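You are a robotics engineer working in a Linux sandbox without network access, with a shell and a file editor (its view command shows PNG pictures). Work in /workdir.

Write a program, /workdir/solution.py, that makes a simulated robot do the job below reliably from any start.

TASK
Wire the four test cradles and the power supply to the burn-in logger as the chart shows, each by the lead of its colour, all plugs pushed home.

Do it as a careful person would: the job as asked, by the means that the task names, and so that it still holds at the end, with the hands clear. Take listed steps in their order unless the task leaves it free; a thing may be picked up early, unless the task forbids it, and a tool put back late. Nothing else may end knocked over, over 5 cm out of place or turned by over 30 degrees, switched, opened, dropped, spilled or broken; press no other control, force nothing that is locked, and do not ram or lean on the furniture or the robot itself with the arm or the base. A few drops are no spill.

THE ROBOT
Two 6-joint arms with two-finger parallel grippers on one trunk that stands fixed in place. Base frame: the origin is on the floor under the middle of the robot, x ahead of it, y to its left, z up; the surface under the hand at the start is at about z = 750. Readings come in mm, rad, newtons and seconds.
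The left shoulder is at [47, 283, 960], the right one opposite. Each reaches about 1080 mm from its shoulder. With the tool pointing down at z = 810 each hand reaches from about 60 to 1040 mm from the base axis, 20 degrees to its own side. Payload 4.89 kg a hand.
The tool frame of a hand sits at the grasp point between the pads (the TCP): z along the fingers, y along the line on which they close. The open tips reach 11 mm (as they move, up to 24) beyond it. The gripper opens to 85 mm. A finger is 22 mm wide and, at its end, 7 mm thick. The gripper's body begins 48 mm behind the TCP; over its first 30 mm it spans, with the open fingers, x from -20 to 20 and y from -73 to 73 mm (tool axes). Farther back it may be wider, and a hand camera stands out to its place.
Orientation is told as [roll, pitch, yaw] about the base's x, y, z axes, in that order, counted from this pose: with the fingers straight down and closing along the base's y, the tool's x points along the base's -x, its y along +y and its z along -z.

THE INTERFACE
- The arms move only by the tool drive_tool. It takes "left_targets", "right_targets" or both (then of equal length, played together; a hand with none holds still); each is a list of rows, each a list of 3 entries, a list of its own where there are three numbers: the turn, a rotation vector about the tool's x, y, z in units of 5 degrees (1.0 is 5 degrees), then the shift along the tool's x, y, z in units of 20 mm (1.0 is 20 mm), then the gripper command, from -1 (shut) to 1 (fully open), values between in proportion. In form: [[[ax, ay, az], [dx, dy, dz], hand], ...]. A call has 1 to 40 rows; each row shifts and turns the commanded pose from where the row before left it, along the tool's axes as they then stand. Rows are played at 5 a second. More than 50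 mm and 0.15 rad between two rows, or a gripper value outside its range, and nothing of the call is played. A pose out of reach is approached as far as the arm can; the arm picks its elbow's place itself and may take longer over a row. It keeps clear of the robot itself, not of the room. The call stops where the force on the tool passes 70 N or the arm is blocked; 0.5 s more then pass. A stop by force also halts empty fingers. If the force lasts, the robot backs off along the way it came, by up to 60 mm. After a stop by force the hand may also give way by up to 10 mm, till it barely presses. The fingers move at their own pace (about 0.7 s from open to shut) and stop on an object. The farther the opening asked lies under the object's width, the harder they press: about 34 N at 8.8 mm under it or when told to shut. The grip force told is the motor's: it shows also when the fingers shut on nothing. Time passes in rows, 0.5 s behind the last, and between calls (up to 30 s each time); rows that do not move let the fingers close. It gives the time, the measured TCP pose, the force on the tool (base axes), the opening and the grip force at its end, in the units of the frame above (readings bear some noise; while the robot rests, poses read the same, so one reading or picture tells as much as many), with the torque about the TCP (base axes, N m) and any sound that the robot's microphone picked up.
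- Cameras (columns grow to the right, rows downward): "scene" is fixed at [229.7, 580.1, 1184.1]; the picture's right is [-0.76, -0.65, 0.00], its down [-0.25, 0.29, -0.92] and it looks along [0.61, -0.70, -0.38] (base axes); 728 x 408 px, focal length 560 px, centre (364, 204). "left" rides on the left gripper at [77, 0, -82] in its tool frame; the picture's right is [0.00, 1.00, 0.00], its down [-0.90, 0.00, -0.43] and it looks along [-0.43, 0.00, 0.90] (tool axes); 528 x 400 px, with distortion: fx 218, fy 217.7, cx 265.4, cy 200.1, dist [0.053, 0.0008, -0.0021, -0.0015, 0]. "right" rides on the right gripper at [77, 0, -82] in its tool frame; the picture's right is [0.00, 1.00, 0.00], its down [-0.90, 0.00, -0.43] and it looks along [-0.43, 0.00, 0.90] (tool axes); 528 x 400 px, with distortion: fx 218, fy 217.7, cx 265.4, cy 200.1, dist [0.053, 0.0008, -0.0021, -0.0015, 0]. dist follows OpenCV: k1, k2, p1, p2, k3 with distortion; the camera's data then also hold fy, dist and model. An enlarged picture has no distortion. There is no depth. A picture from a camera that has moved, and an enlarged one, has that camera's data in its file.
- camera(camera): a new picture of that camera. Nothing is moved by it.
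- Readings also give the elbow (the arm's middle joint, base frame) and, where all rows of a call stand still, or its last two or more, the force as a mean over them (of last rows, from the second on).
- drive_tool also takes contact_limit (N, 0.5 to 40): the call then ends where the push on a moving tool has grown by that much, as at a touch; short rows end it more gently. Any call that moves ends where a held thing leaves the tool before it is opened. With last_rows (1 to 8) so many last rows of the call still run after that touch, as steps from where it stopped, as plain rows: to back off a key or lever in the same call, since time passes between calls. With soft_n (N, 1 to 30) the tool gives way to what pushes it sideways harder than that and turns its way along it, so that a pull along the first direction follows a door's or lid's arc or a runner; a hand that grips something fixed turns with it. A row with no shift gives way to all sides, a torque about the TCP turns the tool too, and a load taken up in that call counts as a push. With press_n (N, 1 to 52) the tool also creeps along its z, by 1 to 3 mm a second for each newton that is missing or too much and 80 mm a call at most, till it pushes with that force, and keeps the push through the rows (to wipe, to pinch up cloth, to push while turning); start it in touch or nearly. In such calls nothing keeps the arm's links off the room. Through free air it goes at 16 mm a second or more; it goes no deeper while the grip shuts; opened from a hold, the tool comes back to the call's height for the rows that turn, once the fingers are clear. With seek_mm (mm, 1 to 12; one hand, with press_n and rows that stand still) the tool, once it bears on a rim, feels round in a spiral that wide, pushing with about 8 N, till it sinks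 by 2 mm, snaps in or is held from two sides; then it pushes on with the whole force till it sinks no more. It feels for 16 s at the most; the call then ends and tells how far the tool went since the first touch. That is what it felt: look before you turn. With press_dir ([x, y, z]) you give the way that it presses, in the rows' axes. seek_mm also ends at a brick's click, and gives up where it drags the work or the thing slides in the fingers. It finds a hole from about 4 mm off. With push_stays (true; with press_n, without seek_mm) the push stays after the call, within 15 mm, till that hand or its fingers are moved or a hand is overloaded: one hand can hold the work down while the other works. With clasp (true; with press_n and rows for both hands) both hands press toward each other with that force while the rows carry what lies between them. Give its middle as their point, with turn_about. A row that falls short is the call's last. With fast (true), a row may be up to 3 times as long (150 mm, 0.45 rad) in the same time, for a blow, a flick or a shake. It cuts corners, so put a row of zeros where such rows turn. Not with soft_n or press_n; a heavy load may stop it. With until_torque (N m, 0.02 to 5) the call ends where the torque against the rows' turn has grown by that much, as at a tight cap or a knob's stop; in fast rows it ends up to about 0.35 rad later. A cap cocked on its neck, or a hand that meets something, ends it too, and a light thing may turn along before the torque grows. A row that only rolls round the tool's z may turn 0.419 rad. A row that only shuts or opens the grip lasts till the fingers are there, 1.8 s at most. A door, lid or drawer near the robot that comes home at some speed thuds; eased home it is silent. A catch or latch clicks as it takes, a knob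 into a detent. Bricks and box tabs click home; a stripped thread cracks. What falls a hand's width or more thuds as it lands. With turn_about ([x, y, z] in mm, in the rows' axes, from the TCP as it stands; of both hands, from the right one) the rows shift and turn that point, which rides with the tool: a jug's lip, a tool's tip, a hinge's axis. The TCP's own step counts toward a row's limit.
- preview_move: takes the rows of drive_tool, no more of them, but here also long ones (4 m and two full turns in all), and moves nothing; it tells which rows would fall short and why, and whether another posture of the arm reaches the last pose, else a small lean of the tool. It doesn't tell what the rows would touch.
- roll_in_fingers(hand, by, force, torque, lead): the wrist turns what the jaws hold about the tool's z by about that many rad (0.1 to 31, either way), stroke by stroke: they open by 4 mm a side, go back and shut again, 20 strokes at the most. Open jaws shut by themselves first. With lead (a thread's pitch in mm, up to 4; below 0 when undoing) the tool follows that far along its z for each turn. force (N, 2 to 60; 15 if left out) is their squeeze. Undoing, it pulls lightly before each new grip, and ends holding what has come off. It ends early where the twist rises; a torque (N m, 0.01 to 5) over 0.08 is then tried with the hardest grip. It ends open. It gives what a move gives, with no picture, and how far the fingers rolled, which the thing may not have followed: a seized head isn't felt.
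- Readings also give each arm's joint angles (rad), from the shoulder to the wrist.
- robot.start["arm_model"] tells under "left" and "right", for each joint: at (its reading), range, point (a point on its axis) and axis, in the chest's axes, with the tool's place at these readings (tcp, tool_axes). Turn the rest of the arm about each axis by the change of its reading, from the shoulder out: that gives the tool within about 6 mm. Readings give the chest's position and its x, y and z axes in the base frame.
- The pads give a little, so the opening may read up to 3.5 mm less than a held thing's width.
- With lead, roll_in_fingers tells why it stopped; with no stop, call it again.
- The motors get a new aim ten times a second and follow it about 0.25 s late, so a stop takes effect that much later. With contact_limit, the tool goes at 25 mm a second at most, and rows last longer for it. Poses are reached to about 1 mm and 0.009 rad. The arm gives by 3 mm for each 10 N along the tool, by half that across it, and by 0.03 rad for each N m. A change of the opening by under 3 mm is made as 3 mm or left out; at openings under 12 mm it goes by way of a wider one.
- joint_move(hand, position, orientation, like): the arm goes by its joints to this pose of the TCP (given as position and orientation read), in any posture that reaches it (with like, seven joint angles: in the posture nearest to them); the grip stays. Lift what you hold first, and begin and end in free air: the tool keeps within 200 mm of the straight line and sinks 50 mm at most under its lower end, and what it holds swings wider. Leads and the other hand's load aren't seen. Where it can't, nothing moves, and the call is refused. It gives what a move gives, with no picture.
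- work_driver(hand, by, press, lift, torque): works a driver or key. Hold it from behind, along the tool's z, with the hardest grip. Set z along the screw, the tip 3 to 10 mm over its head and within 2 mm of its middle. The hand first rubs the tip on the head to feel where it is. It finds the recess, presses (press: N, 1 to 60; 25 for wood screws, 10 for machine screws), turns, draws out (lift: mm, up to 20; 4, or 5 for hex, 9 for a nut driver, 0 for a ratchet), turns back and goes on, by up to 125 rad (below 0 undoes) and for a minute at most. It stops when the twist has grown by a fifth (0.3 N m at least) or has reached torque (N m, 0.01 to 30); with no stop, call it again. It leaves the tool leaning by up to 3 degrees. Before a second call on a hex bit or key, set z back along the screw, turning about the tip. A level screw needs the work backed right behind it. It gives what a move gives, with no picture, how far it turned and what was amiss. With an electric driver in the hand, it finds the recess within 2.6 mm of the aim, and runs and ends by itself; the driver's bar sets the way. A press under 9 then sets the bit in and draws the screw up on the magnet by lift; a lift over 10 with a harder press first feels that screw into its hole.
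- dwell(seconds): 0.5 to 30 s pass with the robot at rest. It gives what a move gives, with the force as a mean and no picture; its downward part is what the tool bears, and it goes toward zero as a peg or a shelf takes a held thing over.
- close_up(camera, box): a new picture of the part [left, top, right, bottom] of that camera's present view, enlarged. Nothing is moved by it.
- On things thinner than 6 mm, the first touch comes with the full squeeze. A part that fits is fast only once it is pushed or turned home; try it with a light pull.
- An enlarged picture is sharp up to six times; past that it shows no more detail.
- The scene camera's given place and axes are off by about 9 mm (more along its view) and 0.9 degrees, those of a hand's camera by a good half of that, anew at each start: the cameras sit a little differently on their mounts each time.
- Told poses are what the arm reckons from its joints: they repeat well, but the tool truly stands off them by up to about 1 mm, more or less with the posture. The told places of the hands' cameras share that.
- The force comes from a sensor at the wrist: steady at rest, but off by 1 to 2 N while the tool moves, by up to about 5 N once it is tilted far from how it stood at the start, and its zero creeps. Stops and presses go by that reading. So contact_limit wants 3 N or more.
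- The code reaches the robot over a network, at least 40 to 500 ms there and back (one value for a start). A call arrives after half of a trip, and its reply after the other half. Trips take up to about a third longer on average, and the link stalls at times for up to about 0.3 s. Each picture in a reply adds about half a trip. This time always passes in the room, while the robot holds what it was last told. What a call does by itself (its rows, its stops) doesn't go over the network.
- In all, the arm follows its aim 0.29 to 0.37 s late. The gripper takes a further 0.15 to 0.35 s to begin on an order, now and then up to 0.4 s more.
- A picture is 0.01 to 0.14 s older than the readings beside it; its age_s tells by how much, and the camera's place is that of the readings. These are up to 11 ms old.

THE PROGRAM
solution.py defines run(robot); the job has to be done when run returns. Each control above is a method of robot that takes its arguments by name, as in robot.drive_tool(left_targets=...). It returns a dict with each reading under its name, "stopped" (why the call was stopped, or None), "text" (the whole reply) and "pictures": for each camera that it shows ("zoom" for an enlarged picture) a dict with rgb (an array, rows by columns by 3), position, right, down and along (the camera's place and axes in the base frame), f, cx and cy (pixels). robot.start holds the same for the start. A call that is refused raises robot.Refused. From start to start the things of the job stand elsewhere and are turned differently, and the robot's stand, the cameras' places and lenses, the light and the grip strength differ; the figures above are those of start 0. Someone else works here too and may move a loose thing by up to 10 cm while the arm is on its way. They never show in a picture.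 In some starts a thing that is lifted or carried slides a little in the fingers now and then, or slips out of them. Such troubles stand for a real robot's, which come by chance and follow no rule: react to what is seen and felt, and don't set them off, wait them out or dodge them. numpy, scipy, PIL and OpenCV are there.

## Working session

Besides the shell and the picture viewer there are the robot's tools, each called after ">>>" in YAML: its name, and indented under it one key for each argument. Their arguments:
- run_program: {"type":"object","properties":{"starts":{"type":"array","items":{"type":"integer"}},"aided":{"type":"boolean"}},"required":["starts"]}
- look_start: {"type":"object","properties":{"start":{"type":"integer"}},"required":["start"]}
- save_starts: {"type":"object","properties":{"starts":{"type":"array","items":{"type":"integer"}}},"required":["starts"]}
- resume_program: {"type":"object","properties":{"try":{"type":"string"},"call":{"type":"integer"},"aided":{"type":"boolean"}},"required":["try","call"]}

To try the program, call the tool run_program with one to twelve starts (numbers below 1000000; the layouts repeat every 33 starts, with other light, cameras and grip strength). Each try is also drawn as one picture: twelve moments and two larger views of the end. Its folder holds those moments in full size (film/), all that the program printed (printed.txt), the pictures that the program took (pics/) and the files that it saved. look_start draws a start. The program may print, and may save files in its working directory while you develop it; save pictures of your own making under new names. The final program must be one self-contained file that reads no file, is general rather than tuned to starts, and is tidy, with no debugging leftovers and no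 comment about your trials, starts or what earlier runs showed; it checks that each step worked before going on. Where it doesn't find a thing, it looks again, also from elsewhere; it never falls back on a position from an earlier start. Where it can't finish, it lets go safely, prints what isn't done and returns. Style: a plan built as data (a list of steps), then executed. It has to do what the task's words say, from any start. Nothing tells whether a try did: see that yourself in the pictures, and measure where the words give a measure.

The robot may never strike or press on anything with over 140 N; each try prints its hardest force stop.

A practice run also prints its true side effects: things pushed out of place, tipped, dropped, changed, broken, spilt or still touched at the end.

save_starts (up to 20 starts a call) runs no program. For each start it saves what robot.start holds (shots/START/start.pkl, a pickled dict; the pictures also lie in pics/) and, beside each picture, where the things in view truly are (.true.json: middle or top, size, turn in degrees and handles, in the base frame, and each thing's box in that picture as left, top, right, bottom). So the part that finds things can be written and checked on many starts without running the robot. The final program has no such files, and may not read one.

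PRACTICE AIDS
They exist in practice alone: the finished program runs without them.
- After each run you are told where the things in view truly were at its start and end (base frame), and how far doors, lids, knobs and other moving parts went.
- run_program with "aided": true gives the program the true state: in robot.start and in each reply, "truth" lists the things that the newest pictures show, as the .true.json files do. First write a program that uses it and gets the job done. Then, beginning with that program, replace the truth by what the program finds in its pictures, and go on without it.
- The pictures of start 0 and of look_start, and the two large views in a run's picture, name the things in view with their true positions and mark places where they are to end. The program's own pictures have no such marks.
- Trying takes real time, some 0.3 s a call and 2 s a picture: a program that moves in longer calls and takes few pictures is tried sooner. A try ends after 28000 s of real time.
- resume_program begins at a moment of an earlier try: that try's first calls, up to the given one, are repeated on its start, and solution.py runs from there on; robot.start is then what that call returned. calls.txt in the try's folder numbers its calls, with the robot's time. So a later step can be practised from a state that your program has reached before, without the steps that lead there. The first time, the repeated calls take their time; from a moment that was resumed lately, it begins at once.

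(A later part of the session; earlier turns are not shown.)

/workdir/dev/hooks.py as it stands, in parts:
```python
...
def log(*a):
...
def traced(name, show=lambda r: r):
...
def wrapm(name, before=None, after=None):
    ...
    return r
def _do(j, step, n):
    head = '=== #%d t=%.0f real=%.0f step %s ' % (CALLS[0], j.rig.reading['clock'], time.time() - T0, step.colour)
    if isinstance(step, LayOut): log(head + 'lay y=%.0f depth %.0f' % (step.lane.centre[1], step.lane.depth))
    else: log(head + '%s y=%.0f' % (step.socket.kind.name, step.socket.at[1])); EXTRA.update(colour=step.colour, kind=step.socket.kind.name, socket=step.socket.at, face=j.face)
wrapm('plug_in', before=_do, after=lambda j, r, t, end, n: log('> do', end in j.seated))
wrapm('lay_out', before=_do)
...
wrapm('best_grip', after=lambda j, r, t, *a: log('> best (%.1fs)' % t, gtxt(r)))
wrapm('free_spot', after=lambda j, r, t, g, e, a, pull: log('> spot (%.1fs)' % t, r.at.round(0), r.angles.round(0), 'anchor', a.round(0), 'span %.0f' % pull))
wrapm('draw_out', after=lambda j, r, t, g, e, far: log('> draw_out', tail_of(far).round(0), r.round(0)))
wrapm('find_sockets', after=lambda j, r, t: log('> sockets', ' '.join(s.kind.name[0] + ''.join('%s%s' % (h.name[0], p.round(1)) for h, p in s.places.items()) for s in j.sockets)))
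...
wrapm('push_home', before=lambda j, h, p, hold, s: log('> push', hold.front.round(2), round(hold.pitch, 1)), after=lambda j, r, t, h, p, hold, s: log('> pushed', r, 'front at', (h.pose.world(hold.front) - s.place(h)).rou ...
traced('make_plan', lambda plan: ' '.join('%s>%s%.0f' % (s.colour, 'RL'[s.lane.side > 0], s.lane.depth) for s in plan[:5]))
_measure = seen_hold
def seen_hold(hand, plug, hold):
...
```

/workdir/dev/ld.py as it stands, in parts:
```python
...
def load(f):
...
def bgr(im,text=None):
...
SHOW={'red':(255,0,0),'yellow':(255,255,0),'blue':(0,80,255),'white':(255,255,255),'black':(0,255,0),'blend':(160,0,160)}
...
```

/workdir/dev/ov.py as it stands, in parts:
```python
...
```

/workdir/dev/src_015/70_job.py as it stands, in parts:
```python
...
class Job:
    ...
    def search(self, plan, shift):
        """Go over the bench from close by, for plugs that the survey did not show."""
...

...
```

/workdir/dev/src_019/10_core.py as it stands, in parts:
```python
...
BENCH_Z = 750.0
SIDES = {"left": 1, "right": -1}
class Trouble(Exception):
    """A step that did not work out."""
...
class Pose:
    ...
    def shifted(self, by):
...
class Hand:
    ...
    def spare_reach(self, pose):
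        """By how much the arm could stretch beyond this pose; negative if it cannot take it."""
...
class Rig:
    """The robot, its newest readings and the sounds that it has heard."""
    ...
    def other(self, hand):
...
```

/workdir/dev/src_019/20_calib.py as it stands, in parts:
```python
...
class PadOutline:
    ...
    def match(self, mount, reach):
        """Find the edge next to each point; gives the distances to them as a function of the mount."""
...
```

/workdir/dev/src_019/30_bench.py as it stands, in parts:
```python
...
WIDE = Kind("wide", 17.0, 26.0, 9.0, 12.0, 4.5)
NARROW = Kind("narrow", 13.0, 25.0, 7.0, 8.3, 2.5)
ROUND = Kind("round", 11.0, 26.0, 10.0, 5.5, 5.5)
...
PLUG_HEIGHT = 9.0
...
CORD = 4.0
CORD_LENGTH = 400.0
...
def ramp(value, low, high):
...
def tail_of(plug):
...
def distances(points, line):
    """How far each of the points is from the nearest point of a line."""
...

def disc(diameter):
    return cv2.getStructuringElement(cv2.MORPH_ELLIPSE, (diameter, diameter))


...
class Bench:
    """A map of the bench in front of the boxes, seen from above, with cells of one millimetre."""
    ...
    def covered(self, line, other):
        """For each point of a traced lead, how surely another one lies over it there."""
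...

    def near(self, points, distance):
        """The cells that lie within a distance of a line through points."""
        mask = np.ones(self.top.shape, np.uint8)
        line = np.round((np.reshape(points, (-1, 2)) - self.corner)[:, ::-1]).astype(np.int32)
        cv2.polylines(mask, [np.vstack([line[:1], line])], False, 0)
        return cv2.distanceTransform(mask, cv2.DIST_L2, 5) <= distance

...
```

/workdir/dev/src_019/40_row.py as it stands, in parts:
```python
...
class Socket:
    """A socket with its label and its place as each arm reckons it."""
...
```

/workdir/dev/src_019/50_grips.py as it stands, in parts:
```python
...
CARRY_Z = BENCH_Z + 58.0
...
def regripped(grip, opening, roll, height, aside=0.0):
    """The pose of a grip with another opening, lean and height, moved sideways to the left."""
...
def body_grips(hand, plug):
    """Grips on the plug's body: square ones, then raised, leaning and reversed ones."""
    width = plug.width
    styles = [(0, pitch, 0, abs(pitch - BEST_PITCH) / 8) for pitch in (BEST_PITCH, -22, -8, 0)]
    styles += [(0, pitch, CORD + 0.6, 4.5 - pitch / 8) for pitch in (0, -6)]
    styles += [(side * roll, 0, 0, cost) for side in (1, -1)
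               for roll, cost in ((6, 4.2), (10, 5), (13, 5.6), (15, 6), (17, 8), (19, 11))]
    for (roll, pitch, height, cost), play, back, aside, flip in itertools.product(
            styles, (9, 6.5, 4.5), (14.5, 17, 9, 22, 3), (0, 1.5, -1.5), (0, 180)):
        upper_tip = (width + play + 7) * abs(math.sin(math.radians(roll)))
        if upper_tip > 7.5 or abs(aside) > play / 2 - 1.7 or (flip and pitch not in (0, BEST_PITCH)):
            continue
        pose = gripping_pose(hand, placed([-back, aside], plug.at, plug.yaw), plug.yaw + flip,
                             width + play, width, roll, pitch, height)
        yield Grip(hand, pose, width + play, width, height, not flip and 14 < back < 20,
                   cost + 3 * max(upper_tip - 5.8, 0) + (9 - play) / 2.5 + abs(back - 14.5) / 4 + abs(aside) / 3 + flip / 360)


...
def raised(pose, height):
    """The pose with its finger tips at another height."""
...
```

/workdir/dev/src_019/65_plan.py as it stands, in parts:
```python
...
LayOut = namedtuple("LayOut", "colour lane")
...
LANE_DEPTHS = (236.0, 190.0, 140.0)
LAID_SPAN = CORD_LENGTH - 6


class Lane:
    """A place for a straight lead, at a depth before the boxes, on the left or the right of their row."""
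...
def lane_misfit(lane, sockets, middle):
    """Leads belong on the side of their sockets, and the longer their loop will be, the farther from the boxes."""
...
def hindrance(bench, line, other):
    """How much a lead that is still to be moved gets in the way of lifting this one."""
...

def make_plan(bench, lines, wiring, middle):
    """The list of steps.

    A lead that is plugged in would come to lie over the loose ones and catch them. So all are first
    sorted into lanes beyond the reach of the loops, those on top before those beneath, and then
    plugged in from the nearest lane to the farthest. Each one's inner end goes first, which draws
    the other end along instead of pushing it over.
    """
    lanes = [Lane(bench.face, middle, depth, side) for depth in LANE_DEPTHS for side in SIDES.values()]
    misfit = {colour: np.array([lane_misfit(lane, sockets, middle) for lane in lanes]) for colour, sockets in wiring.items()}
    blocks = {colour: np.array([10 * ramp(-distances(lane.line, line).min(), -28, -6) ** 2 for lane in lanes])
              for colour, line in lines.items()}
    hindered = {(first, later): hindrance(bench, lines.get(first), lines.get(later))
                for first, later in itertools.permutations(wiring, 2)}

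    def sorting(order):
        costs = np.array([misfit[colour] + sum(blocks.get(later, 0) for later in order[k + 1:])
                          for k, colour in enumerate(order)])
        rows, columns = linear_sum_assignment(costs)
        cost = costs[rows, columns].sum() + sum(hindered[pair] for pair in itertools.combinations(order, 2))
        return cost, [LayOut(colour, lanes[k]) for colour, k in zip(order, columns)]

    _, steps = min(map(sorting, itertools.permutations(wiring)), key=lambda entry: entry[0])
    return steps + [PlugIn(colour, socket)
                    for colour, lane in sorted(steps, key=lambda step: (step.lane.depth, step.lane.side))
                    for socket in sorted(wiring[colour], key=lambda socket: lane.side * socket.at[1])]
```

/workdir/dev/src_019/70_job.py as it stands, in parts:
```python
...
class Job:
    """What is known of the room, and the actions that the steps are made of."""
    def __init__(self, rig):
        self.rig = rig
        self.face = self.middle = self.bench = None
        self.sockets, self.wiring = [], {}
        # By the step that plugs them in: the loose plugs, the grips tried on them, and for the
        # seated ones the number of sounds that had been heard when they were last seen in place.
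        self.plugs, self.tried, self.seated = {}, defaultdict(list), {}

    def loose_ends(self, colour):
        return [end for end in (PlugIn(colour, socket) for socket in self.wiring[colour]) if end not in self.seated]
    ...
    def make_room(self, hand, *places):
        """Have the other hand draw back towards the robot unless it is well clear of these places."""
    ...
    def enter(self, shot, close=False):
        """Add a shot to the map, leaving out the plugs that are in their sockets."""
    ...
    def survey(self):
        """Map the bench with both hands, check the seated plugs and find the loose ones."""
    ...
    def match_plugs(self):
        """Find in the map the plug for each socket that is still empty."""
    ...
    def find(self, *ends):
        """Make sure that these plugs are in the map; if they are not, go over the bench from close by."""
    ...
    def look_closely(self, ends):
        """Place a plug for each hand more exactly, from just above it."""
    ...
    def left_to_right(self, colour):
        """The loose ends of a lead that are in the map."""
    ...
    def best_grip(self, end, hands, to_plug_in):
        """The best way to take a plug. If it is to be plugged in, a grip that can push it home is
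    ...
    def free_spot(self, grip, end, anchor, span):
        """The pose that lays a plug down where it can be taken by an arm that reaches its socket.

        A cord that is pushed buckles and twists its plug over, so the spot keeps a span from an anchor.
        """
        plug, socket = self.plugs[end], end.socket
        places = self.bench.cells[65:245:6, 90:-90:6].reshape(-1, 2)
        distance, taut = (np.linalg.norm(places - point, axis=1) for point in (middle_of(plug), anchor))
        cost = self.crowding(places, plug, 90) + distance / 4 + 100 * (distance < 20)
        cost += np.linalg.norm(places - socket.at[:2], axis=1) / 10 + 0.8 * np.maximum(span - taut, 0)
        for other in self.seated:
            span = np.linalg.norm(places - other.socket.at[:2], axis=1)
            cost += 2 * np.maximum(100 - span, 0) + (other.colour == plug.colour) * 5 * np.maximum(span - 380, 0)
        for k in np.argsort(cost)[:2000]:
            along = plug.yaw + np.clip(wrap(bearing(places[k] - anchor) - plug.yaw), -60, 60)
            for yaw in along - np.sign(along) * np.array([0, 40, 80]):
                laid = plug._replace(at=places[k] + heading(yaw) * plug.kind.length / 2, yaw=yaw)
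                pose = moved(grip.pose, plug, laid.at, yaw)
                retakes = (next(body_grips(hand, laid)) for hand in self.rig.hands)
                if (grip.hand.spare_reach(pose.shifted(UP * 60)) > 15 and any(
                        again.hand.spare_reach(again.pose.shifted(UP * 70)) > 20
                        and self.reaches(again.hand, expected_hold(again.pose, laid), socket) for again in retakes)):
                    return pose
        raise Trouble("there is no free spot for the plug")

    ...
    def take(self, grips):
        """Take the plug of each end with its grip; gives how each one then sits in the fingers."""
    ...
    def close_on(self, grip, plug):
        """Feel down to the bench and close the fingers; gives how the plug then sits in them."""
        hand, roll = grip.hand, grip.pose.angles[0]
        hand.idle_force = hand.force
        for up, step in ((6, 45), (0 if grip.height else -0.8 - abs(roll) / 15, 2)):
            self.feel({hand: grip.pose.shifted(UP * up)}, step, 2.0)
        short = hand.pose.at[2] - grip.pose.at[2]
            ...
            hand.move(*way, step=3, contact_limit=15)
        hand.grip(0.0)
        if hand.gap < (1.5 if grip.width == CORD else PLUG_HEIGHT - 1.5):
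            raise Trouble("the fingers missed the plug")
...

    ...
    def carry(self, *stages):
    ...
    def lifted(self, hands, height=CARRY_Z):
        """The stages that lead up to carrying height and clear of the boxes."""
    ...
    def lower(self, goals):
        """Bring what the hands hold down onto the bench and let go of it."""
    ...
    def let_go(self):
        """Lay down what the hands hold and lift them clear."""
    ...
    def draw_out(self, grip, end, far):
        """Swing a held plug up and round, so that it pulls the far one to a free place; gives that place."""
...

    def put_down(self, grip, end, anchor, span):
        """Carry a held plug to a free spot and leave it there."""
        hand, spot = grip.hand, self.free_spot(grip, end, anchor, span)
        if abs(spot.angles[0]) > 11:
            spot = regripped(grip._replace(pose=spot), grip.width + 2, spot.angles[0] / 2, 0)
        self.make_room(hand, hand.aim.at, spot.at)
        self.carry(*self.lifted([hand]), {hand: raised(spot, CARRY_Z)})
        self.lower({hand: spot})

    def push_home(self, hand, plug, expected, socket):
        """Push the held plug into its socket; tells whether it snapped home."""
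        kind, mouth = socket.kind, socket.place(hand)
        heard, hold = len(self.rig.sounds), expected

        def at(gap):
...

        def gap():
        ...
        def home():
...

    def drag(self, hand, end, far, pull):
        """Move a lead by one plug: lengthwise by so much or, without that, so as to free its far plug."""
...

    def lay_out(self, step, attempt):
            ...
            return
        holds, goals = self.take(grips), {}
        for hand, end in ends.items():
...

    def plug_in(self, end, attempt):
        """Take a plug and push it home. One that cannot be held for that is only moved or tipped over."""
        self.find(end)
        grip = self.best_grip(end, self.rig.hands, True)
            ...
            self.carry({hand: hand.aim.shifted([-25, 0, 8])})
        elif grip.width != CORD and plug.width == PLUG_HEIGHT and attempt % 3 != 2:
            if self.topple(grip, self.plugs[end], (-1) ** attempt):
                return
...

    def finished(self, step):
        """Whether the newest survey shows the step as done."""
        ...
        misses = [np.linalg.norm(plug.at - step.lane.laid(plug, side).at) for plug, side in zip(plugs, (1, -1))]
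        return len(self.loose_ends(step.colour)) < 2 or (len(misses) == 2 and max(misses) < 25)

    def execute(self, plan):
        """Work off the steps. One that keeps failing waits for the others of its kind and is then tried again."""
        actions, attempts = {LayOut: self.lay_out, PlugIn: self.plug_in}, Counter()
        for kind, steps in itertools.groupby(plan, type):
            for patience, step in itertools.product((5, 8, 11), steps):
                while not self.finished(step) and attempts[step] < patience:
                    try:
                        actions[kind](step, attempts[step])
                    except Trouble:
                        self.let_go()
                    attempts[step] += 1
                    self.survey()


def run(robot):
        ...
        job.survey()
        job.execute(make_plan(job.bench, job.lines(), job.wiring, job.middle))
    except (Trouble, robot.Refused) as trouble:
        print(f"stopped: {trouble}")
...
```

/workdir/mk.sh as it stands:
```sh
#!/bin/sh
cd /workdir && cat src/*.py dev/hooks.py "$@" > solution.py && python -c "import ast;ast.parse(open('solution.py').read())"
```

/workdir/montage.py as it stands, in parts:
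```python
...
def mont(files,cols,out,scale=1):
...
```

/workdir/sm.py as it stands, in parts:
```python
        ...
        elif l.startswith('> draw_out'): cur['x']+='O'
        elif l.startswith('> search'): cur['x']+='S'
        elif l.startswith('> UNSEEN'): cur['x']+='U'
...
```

View /workdir/v/a.png

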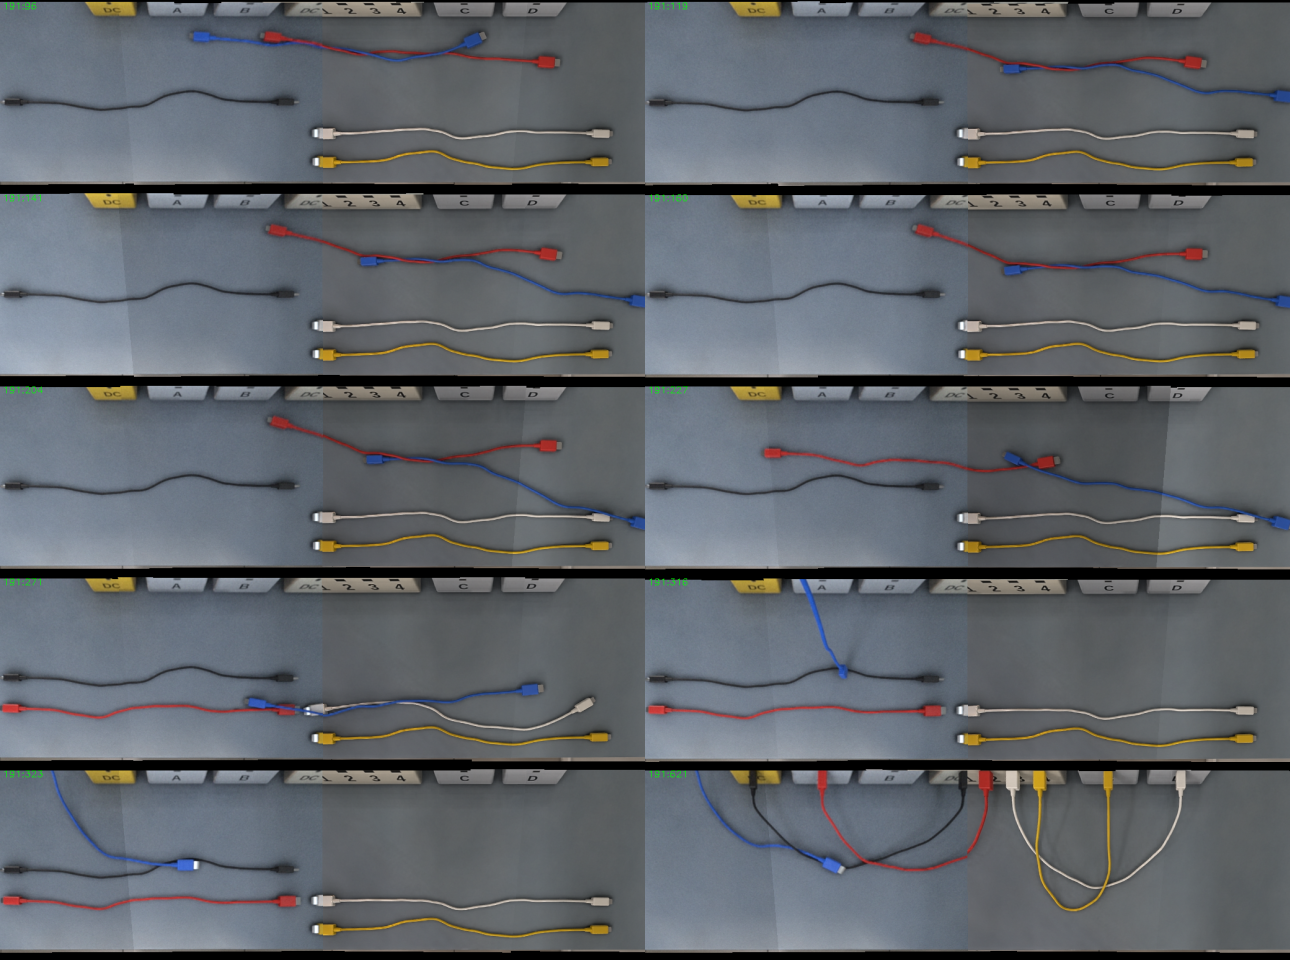

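```bash
cd /workdir && grep make_plan runs/019_start178/log.txt; python dev/ov.py 019 2 0.62 178:49 178:71 178:94 178:120 178:165 178:185 178:209 178:228 178:272 178:335 178:424 178:510
```

```text
> make_plan white>R190 yellow>R236 black>L140 blue>L236 red>L190 (0.0s)
```

View /workdir/v/a.png

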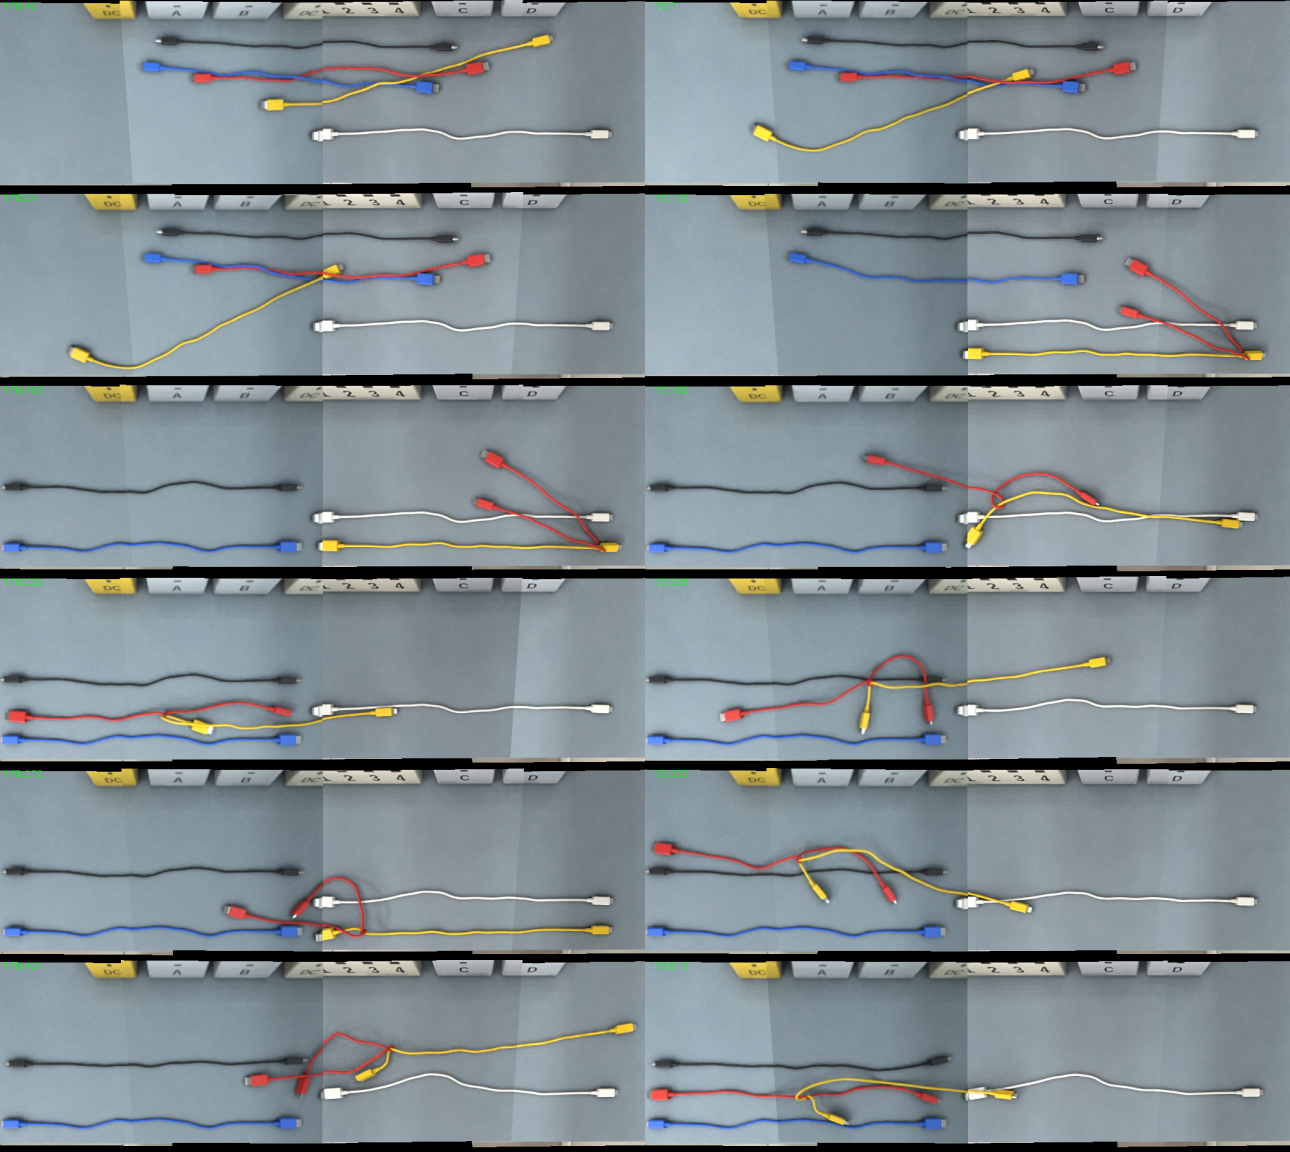

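```bash
cd /workdir && sed -n 148,153p runs/019_start191/calls.txt | cut -c1-200; cat > solution.py <<'EOF'
def run(robot):
    def show(r): print(r['left_position'], r['left_wrist_force'], r['left_finger_gap'], r['stopped'])
    show(robot.start | {'stopped': None})
    g = 2 * 20 / 85 - 1
    show(robot.drive_tool(left_targets=[[[0, 0, 0], [0, 0, 0], g]] * 2))
    show(robot.drive_tool(left_targets=[[[0, 0, 0], [0, 0, -1.25], g]], contact_limit=8))
EOF
grep -h -B1 "^> took" runs/01[3-9]*/log.txt | grep -v "^>" | grep -v '^--' | python -c "
import sys,re,numpy as np
F=[float(re.search(r'F \[\S+ \S+ (\S+)\]',l)[1]) for l in sys.stdin if ' F [' in l]
print(len(F),np.percentile(F,[1,5,50,90,95,98,99,100]))"
```

```text
148 333.2 s drive_tool
149 334.8 s drive_tool
150 336.6 s drive_tool
151 339.2 s drive_tool
152 340.6 s drive_tool
153 342.4 s drive_tool
594 [-1.007 -0.1    2.75   4.4    4.9    5.4    6.114  7.7  ]
```

>>> resume_program:
  try: "019_start191"
  call: 148
  aided: true

```text
start 191: the program ran to its end; ended at 338 s after 2 calls; force stops 0; side effects: none; picture: runs/020_start191/film.png
truly, at the start (base frame, mm): black lead middle [799.0, 25.0, 754.0]; round black plug middle [799.0, 246.0, 754.0], turned 0.0 degrees; round black plug middle [827.0, -193.0, 754.0], turned -163.0 degrees; red lead middle [798.0, -164.0, 753.0]; narrow red plug middle [820.0, 54.0, 755.0], turned -8.0 degrees; wide red plug middle [780.0, -384.0, 754.0], turned 175.0 degrees; blue lead middle [804.0, -51.0, 754.0]; narrow blue plug middle [820.0, 168.0, 754.0], turned -4.0 degrees; wide blue plug middle [818.0, -268.0, 755.0], turned -163.0 degrees; yellow lead middle [726.0, -75.0, 752.0]; wide yellow plug middle [720.0, 147.0, 754.0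], turned 2.0 degrees; narrow yellow plug middle [732.0, -295.0, 754.0], turned -178.0 degrees; white lead middle [689.0, 84.0, 752.0]; wide white plug middle [736.0, 301.0, 754.0], turned -12.0 degrees; narrow white plug middle [643.0, -131.0, 754.0], turned 168.0 degrees; scroll wheel middle [921.0, 210.0, 830.0], turned to -0.0 degrees (shut 0.0, open 360.0)
truly, at the end (base frame, mm): black lead middle [716.0, 253.0, 752.0]; round black plug middle [715.0, 472.0, 754.0], turned 0.0 degrees; round black plug middle [715.0, 34.0, 754.0], turned 180.0 degrees; red lead middle [784.0, -171.0, 753.0]; narrow red plug middle [818.0, 44.0, 754.0], turned -14.0 degrees; blue lead middle [746.0, -319.0, 753.0]; narrow blue plug middle [767.0, -103.0, 754.0], turned 4.0 degrees; wide blue plug middle [704.0, -535.0, 754.0], turned 171.0 degrees; yellow lead middle [620.0, -252.0, 752.0]; wide yellow plug middle [619.0, -33.0, 754.0], turned 0.0 degrees; narrow yellow plug middle [619.0, -470.0, 754.0], turned -179.0 degrees; white lead middle [666.0, -252.0, 752.0]; wide white plug middle [665.0, -32.0, 754.0], turned 1.0 degrees; narrow white plug middle [665.0, -471.0, 754.0], turned 178.0 degrees; right mouse button middle [928.0, -237.0, 833.0], turned to -0.0 degrees (shut 0.0, open 1.0); scroll wheel middle [920.0, -255.0, 830.0], turned to -0.0 degrees (shut 0.0, open 360.0)
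truly, parts that move: scroll wheel turns from 0 (shut) to 360 (open) degrees: -0 at the start, -0 to -0 on the way, -0 at the end; right mouse button turns from 0 (shut) to 1 (open) degrees: -0 at the start, -0 to -0 on the way, -0 at the end; left mouse button turns from 0 (shut) to 1 (open) degrees: -0 at the start, -0 to -0 on the way, -0 at the end
[768.6, -102.6, 781.6] [0.7, 0.6, 5.2] 13.6 None
[768.5, -102.6, 781.4] [-0.1, -0.6, 0.4] 20.4 None
[767.6, -102.8, 803.4] [-0.5, -0.4, 0.0] 20.4 None
```

```bash
cd /workdir && python - <<'EOF'
import re,glob
rows=[]
for f in sorted(glob.glob('runs/01[3-9]*/log.txt')):
    L=open(f).read().split('\n'); G={}
    for i,l in enumerate(L):
        m=re.match(r'> grip (l|r)\w+ \w+ w(\d+) open\S+ \[\s*\S+\s+\S+\s+(\S+?)\s*\] \[\s*(\S+)\s.*h(\d) cost (\S+)',l)
        if m: G[m[1]]=m
        if l.startswith('> took'):
            P=[re.match(r'\s+#\d+ \S+ (.) \d+ \[\S+ \S+ (\S+)\].* F \[\S+ \S+ (\S+)\] gap (\S+)',x) for x in L[i-2:i]]
            if not all(P) or P[1][1] not in G: continue
            g=G[P[1][1]]; short=float(P[0][2])-float(g[3])
            if g[5]!='0' or short>2: rows.append('h%s r%s s%.1f rise%.1f F%.1f'%(g[5],g[4],short,float(P[1][2])-float(P[0][2]),float(P[1][3])-float(P[0][3])))
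print(len(rows)); print(' | '.join(rows))
EOF
```

```text
13
h5 r0. s0.0 rise0.0 F-0.1 | h5 r0. s0.4 rise0.1 F0.2 | h5 r0. s-0.2 rise0.0 F0.4 | h5 r0. s0.0 rise-0.2 F-0.7 | h5 r0. s0.6 rise0.1 F-0.3 | h5 r0. s0.0 rise-0.2 F0.4 | h0 r0. s2.8 rise0.2 F1.6 | h5 r0. s0.1 rise0.0 F-0.1 | h5 r0. s-0.2 rise0.2 F-0.1 | h5 r0. s0.6 rise0.0 F-0.2 | h0 r0. s2.7 rise0.3 F0.3 | h5 r0. s0.0 rise2.7 F4.7 | h5 r0. s-0.3 rise0.1 F0.2
```

```bash
cd /workdir && python - <<'EOF'
def rep(a,b):
    global s
    assert s.count(a)==1,(s.count(a),a)
    s=s.replace(a,b)
def cut(a,b,new):
    global s
    i=s.index(a); j=s.index(b,i) if b else len(s); s=s[:i]+new+s[j:]

s=open('src/30_bench.py').read()
rep('''def disc(diameter):''','''def crossings(anchor, places, line):
    """How often the straight way from an anchor to each of the places crosses a line."""
    ways, points = places - anchor, line - anchor
    ahead = ways @ points.T / ((ways ** 2).sum(1, keepdims=True) + 1)
    left = ways[:, ::-1] * [-1, 1] @ points.T > 0
    return ((left[:, 1:] != left[:, :-1]) & (abs(ahead[:, 1:] - 0.5) < 0.5)).sum(1)


def disc(diameter):''')
rep('''    def near(self, points, distance):''','''    def overlying(self, line, others):
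        """The start of a traced lead as far as it can be lifted off others that it lies over, if any."""
        under = sum(self.covered(line, other) for other in others) > 0.3
        free = line[:np.argmax(np.append(under[:-11], True))]
        hidden = np.vstack([other[self.covered(other, line) > 0.3] for other in others])
        over = np.flatnonzero(distances(free, hidden) < 4) if len(hidden) else []
        return free[:over[-1] + 1 + distances(free[over[-1]:], np.vstack(others)).argmax()] if len(over) else None

    def near(self, points, distance):''')
open('src/30_bench.py','w').write(s)

s=open('src/50_grips.py').read()
rep("(0, pitch, CORD + 0.6, 4.5 - pitch / 8)","(0, pitch, CORD + 0.6, 10.5 - pitch / 8)")
open('src/50_grips.py','w').write(s)

s=open('src/65_plan.py').read()
rep('''LAID_SPAN = CORD_LENGTH - 6
''','''LAID_SPAN = CORD_LENGTH - 6
PATIENCE = 12
''')
cut('def make_plan(',None,'''def sorting_steps(job, colours, lanes):
    """The order in which to lift these leads, those on top before those beneath, and a lane for each."""
    lines = job.lines()
    misfit = {colour: np.array([lane_misfit(lane, job.wiring[colour], job.middle) for lane in lanes]) for colour in colours}
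    blocks = {colour: np.array([10 * ramp(-distances(lane.line, line).min(), -28, -6) ** 2 for lane in lanes])
              for colour, line in lines.items()}
    hindered = {(first, later): hindrance(job.bench, lines.get(first), lines.get(later)) + 6 * (job.attempts[first] // 4)
                for first, later in itertools.permutations(colours, 2)}

    def rated(order):
        costs = np.reshape([misfit[colour] + sum(blocks.get(later, 0) for later in order[k + 1:])
                            for k, colour in enumerate(order)], (-1, len(lanes)))
        rows, columns = linear_sum_assignment(costs)
        cost = costs[rows, columns].sum() + sum(hindered[pair] for pair in itertools.combinations(order, 2))
        return cost, [LayOut(colour, lanes[k]) for colour, k in zip(order, columns)]

    return min(map(rated, itertools.permutations(colours)), key=lambda entry: entry[0])[1]


def make_plan(job):
    """The list of the steps that are left, but for those that have failed too often.

    A lead that is plugged in would come to lie over the loose ones and catch them. So all are first
    sorted into lanes beyond the reach of the loops, and then plugged in from the nearest lane to the
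    farthest. Each one's inner end goes first, which draws the other end along instead of pushing it over.
    """
    lanes = [Lane(job.face, job.middle, depth, side) for depth in LANE_DEPTHS for side in SIDES.values()]
    loose = [colour for colour in job.wiring if len(job.loose_ends(colour)) == 2]
    laid = {colour: lane for colour in loose for lane in lanes if job.finished(LayOut(colour, lane))}
    sorting = sorting_steps(job, [colour for colour in loose if colour not in laid],
                            [lane for lane in lanes if lane not in laid.values()])
    laid.update(sorting)

    def rank(end):
        lane = laid.get(end.colour)
        return job.attempts[end] // 5, (lane.depth, lane.side, lane.side * end.socket.at[1]) if lane else ()

    plugging = [end for colour in job.wiring for end in job.loose_ends(colour) if job.attempts[end] < PATIENCE]
    return [step for step in sorting if not job.seated and job.attempts[step.colour] < PATIENCE] + sorted(plugging, key=rank)


''')
open('src/65_plan.py','w').write(s)

s=open('src/70_job.py').read()
rep('''        self.plugs, self.tried, self.seated = {}, defaultdict(list), {}
''','''        self.plugs, self.tried, self.seated = {}, defaultdict(list), {}
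        self.attempts = Counter()
''')
rep('''        """The pose that lays a plug down where it can be taken by an arm that reaches its socket.
''','''        """A cost and the pose that lays a plug down where it can be taken by an arm that reaches its socket.
''')
rep('''        cost += np.linalg.norm(places - socket.at[:2], axis=1) / 10 + 0.8 * np.maximum(span - taut, 0)
''','''        cost += np.linalg.norm(places - socket.at[:2], axis=1) / 10 + np.maximum(0.8 * (span - taut), 0.3 * (taut - span))
        cost += sum(50 * crossings(anchor, places, line) for colour, line in self.lines().items() if colour != plug.colour)
''')
rep('''                    return pose
        raise Trouble("there is no free spot''','''                    return cost[k], pose
        raise Trouble("there is no free spot''')
rep('''        hand.grip(0.0)
        if hand.gap < (1.5 if''','''        before = hand.force
        hand.grip(0.0)
        if short + grip.height > 2 and (hand.force - before)[2] > 2.5:
            raise Trouble("a finger has wedged a cord")
        if hand.gap < (1.5 if''')
cut('    def put_down(self','    def push_home','''    def put_down(self, grip, end, anchor, span):
        """Carry a held plug to a free spot and leave it there, with its cord lifted off the bench up to an anchor."""
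        hand, spot = grip.hand, self.free_spot(grip, end, anchor, span)[1]
        if abs(spot.angles[0]) > 11:
            spot = regripped(grip._replace(pose=spot), grip.width + 2, spot.angles[0] / 2, 0)
        inward = np.minimum((anchor - spot.at[:2]) / 4, [self.face - 70 - spot.at[0], np.inf])
        over = raised(spot.shifted([*inward, 0]), max(BENCH_Z + 0.6 * span, CARRY_Z))
        way = [over] * int(hand.spare_reach(over) > 15) + [raised(spot, CARRY_Z)]
        self.make_room(hand, hand.aim.at, spot.at)
        self.carry(*self.lifted([hand]), *({hand: pose} for pose in way))
        self.lower({hand: spot})

''')
cut('    def drag(self','        holds, goals = self.take(grips), {}','''    def pick_up(self, hand, end):
        """Take a plug only to move it; gives the grip."""
        self.look_closely({hand: end})
        grip = self.best_grip(end, [hand], False)
        if grip is None:
            raise Trouble("there is no room for the fingers")
        self.take({end: grip})
        return grip

    def uncross(self):
        """Lift the end of a lead off those that it lies over and put it beside them; tells whether there was one."""
        lines, choices = self.lines(), []
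        for colour, line in lines.items():
            others = [other for other in lines.values() if other is not line]
            for hand, end in zip(self.rig.hands, self.left_to_right(colour)):
                stretch = self.bench.overlying(line[::hand.side], others)
                grip = stretch is not None and self.best_grip(end, [hand], False)
                if grip:
                    place = stretch[-1], np.linalg.norm(np.diff(stretch, axis=0), axis=1).sum()
                    choices.append((grip.cost + self.free_spot(grip, end, *place)[0] / 6, hand, end, place))
        if choices:
            _, hand, end, place = min(choices, key=lambda choice: choice[0])
            self.put_down(self.pick_up(hand, end), end, *place)
        return bool(choices)

    def lay_out(self, step):
        """Lift a lead by both plugs and lay it straight in its lane. If it lies under another, is curled
        up or has a plug that is hard to take, only that is put right."""
        self.attempts[step.colour] += 1
        self.find(*self.loose_ends(step.colour))
        pair, lines, attempt = self.left_to_right(step.colour), self.lines(), self.attempts[step.colour]
        ends, line = dict(zip(self.rig.hands, pair)), lines.pop(step.colour)
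        if sum(self.bench.covered(line, other).sum() for other in lines.values()) > 0.8 and attempt % 6 and self.uncross():
            return
        slack = CORD_LENGTH + 60 - (line[0, 1] - line[-1, 1])
        curled = slack > 110
        if not curled:
            self.look_closely(ends)
        grips = {end: self.best_grip(end, [hand], False) for hand, end in ends.items()}
        costs = np.array([grip.cost if grip else 100 for grip in grips.values()])
        if curled or costs.max() == 100 or (attempt % 3 and costs.max() > max(18, costs.min() + 4)):
            beyond = np.array([1, -1]) * (line[[0, -1], 1] - self.middle) + max(slack, 60) - 510
            k = np.argmin(costs + np.maximum(beyond, 0) / 20)
            grip, far = self.pick_up(self.rig.hands[k], pair[k]), self.plugs[pair[1 - k]]
            anchor = tail_of(far) if curled else self.draw_out(grip, pair[k], far)
            self.put_down(grip, pair[k], anchor, CORD_LENGTH + 15 + 20 * curled)
            return
''')
rep('''    def plug_in(self, end, attempt):
        """Take a plug and push it home. One that cannot be held for that is only moved or tipped over."""
''','''    def plug_in(self, end):
        """Take a plug and push it home. One that cannot be held for that is only moved or tipped over."""
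        self.attempts[end] += 1
''')
rep("plug.width == PLUG_HEIGHT and attempt % 3 != 2:","plug.width == PLUG_HEIGHT and self.attempts[end] % 3:")
rep("(-1) ** attempt)","(-1) ** self.attempts[end])")
rep("        return len(self.loose_ends(step.colour)) < 2 or (len(misses) == 2 and max(misses) < 25)","        return len(misses) == 2 and max(misses) < 25")
cut('    def execute(self, plan):','def run(robot)','''    def execute(self, plan):
        """Carry out the steps in turn, up to the first one that the next survey does not show as done."""
        actions = {LayOut: self.lay_out, PlugIn: self.plug_in}
        for step in plan:
            try:
                actions[type(step)](step)
            except Trouble:
                self.let_go()
            self.survey()
            if not self.finished(step):
                return


''')
rep('''        job.execute(make_plan(job.bench, job.lines(), job.wiring, job.middle))
''','''        while plan := make_plan(job):
            job.execute(plan)
''')
open('src/70_job.py','w').write(s)

s=open('dev/hooks.py').read()
rep("def _do(j, step, n):","def _do(j, step):")
rep("after=lambda j, r, t, end, n: log('> do'","after=lambda j, r, t, end: log('> do'")
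rep("r.at.round(0), r.angles.round(0), 'anchor'","e.colour, 'cost %.0f' % r[0], r[1].at.round(0), r[1].angles.round(0), 'anchor'")
rep("wrapm('draw_out',","wrapm('uncross', after=lambda j, r, t: log('> uncross', r))\nwrapm('draw_out',")
cut("traced('make_plan'","_measure = ","""_plan = make_plan
def make_plan(j):
    plan = _plan(j); L = j.lines(); C = {(a, b): j.bench.covered(L[b], L[a]).sum() for a, b in itertools.permutations(L, 2)}
    log('> make_plan', ' '.join('%s>%s%.0f' % (s.colour, 'RL'[s.lane.side > 0], s.lane.depth) for s in plan if isinstance(s, LayOut)), '|', ' '.join('%s/%s %.1f' % (*k, v) for k, v in C.items() if v > 0.25))
    return plan
""")
open('dev/hooks.py','w').write(s)
s=open('sm.py').read()
rep("        elif l.startswith('> search')","        elif l.startswith('> uncross True'): cur['x']+='X'\n        elif l.startswith('> search')")
rep("SH={","SH={'a finger has wedged a cord':'WEDGE',")
open('sm.py','w').write(s)
EOF
./mk.sh; python -c "import solution"; ls dev; grep -n "class Socket" -A14 src/40_row.py
```

```text
base.py
bw.pk
c1.py
c2.py
c3.py
c4.py
c5.pkl
c5.py
c6.py
c7.py
d1.py
e1.py
e2.py
e3.py
e4.py
e5.py
e6.py
e7.py
e8.py
f1.py
f2.py
fcal.pkl
g1.py
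g2.py
h1.py
h2.py
hooks.py
k1.py
k2.py
k3.py
k4.py
k5.py
k6.py
k7.py
k8.py
l1.py
layouts.pk
ld.py
only_survey.py
ov.py
s1.py
s2.py
s3.py
s4.py
s5.py
s6.py
src_015
src_019
t1.py
t2.py
v1.py
vf.py
12:class Socket:
13-    """A socket with its label and its place as each arm reckons it."""
14-
15-    def __init__(self, kind, label, places):
16-        self.kind, self.label, self.places = kind, label, places
17-        self.at = np.mean(list(places.values()), 0)
18-
19-    def place(self, hand):
20-        return self.places.get(hand, self.at)
21-
22-
23-def ink(grey, size):
24-    """How much darker each pixel is than the ground round it, from 0 to 1."""
25-    grey = gaussian_filter(grey, 0.7)
26-    return 1 - grey / np.maximum(cv2.morphologyEx(grey, cv2.MORPH_CLOSE, np.ones((size, size))), 1)
```

```bash
cd /workdir && cat > dev/fake.py <<'EOF'
exec(open('/workdir/dev/ld.py').read())
import re,types
def fake(run,n):
    st=pickle.load(open('shots/0/start.pkl','rb')); j=Job(Rig(types.SimpleNamespace(start=st)))
    fs=sorted(glob.glob(run+'/p*_survey_?.pk'),key=lambda f:int(re.search(r'/p(\d+)_',f)[1])); fs=[f for f in fs if int(re.search(r'/p(\d+)_',f)[1])<=n][-4:]
    ds=[load(f) for f in fs]; mid=np.mean([d['shot'].eye for d in ds],0); j.face=50*round((mid[0]+170)/50)+5; j.middle=25*round(mid[1]/25)
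    j.sockets=[Socket(k,None,{None:np.array([j.face,y+j.middle+25,792.])}) for k,y in zip([ROUND,NARROW,NARROW,ROUND,WIDE,WIDE,WIDE,WIDE,NARROW,NARROW],[310,210,105,5,-39.5,-78.5,-117.5,-156.5,-255,-360])]
    j.wiring={c:[j.sockets[i] for i in v] for c,v in dict(black=[0,3],red=[1,5],blue=[2,4],yellow=[8,7],white=[9,6]).items()}
    j.bench=Bench(j.face,j.middle)
    for d in ds: j.enter(d['shot'])
    j.match_plugs(); return j
EOF
cat > dev/u1.py <<'EOF'
exec(open('/workdir/dev/fake.py').read())
ims=[]
for a in sys.argv[1:]:
    r,st,n=a.split(':'); j=fake('runs/%s_start%s'%(r,st),int(n)); im=bgr(j.bench.shade*130)
    print(a,[(s.colour,s.lane.side*s.lane.depth) for s in make_plan(j) if isinstance(s,LayOut)])
    fs=j.free_spot
    def spot(g,e,anchor,span):
        c,p=fs(g,e,anchor,span); print('  ',e.colour,g.hand.name,'grip %.0f spot %.0f span %.0f'%(g.cost,c,span))
        cv2.polylines(im,[np.round((np.array([anchor,p.at[:2]])-j.bench.corner)[:,::-1]).astype('i4')],False,SHOW[e.colour][::-1],1,cv2.LINE_AA); return c,p
    j.free_spot=spot; j.pick_up=lambda h,e:print('  ->',e.colour,h.name); j.put_down=lambda *a:None
    j.uncross(); ims.append(np.ascontiguousarray(im[::-1,::-1][:270,200:-200]))
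mont(ims,1,'v/a.png',1)
EOF
python dev/u1.py 019:178:49 019:191:70 019:191:96
```

```text
019:178:49 [('yellow', -236.0), ('black', 140.0), ('blue', 236.0), ('red', 190.0)]
   red right grip 13 spot 80 span 216
   yellow left grip 8 spot 86 span 225
   blue left grip 8 spot 24 span 307
  -> blue left
019:191:70 [('black', 140.0), ('blue', 236.0), ('red', 190.0), ('yellow', -236.0)]
   red left grip 37 spot 83 span 110
   blue right grip 17 spot 93 span 194
   black left grip 8 spot 119 span 427
   black right grip 17 spot 39 span 428
  -> black right
019:191:96 [('blue', 236.0), ('red', 190.0)]
   red left grip 37 spot 30 span 140
   blue right grip 11 spot 93 span 210
  -> blue right
```

View /workdir/v/a.png

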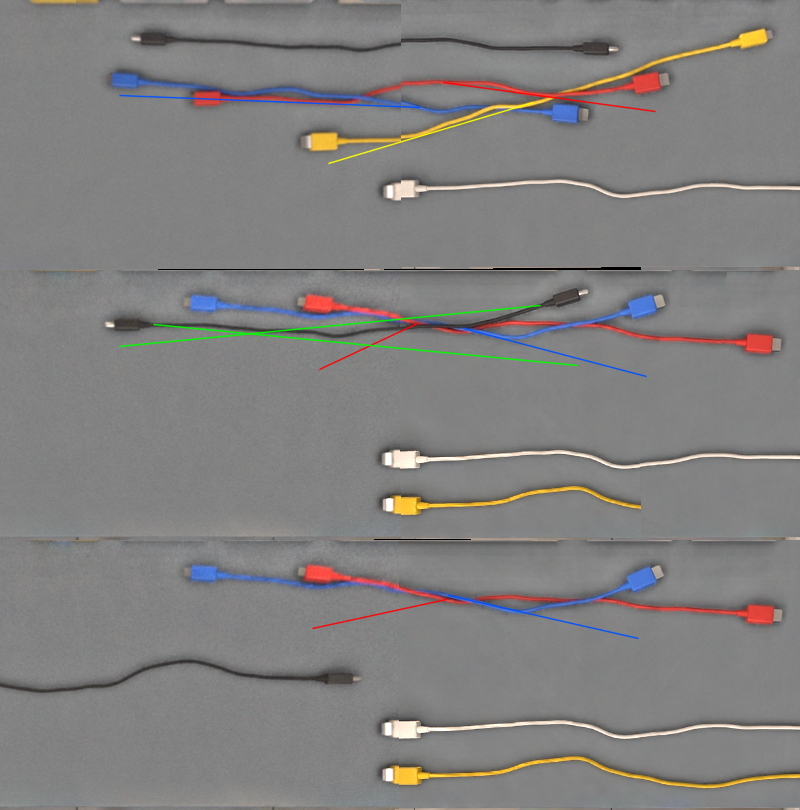

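```bash
cd /workdir && python - <<'EOF'
s=open('src/30_bench.py').read()
i=s.index('def crossings('); j=s.index('def disc(')
s=s[:i]+'''def fouling(anchor, places, line):
    """How badly a cord that runs straight from an anchor to each of the places would cross or graze a line."""
    ways, points = places - anchor, line - anchor
    lengths = np.linalg.norm(ways, axis=1, keepdims=True) + 1
    share, aside = ways @ points.T / lengths ** 2, ways[:, ::-1] * [-1, 1] @ points.T / lengths
    beside = abs(share - 0.5) < 0.5
    crossings = ((aside[:, 1:] * aside[:, :-1] < 0) & beside[:, 1:]).sum(1)
    return crossings + (ramp(55 * share - abs(aside), 0, 55 * abs(share) + 1) * beside).max(1)


'''+s[j:]
open('src/30_bench.py','w').write(s)
s=open('src/70_job.py').read()
s=s.replace("sum(50 * crossings(anchor","sum(35 * fouling(anchor")
open('src/70_job.py','w').write(s)
EOF
python dev/u1.py 019:178:49 019:191:70 019:191:96; ./mk.sh
```

```text
019:178:49 [('yellow', -236.0), ('black', 140.0), ('blue', 236.0), ('red', 190.0)]
   red right grip 13 spot 116 span 216
   yellow left grip 8 spot 100 span 225
   blue left grip 8 spot 41 span 307
  -> blue left
019:191:70 [('black', 140.0), ('blue', 236.0), ('red', 190.0), ('yellow', -236.0)]
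   red left grip 37 spot 97 span 110
   blue right grip 17 spot 93 span 194
   black left grip 8 spot 154 span 427
   black right grip 17 spot 50 span 428
  -> black right
019:191:96 [('blue', 236.0), ('red', 190.0)]
   red left grip 37 spot 40 span 140
   blue right grip 11 spot 106 span 210
  -> blue right
```

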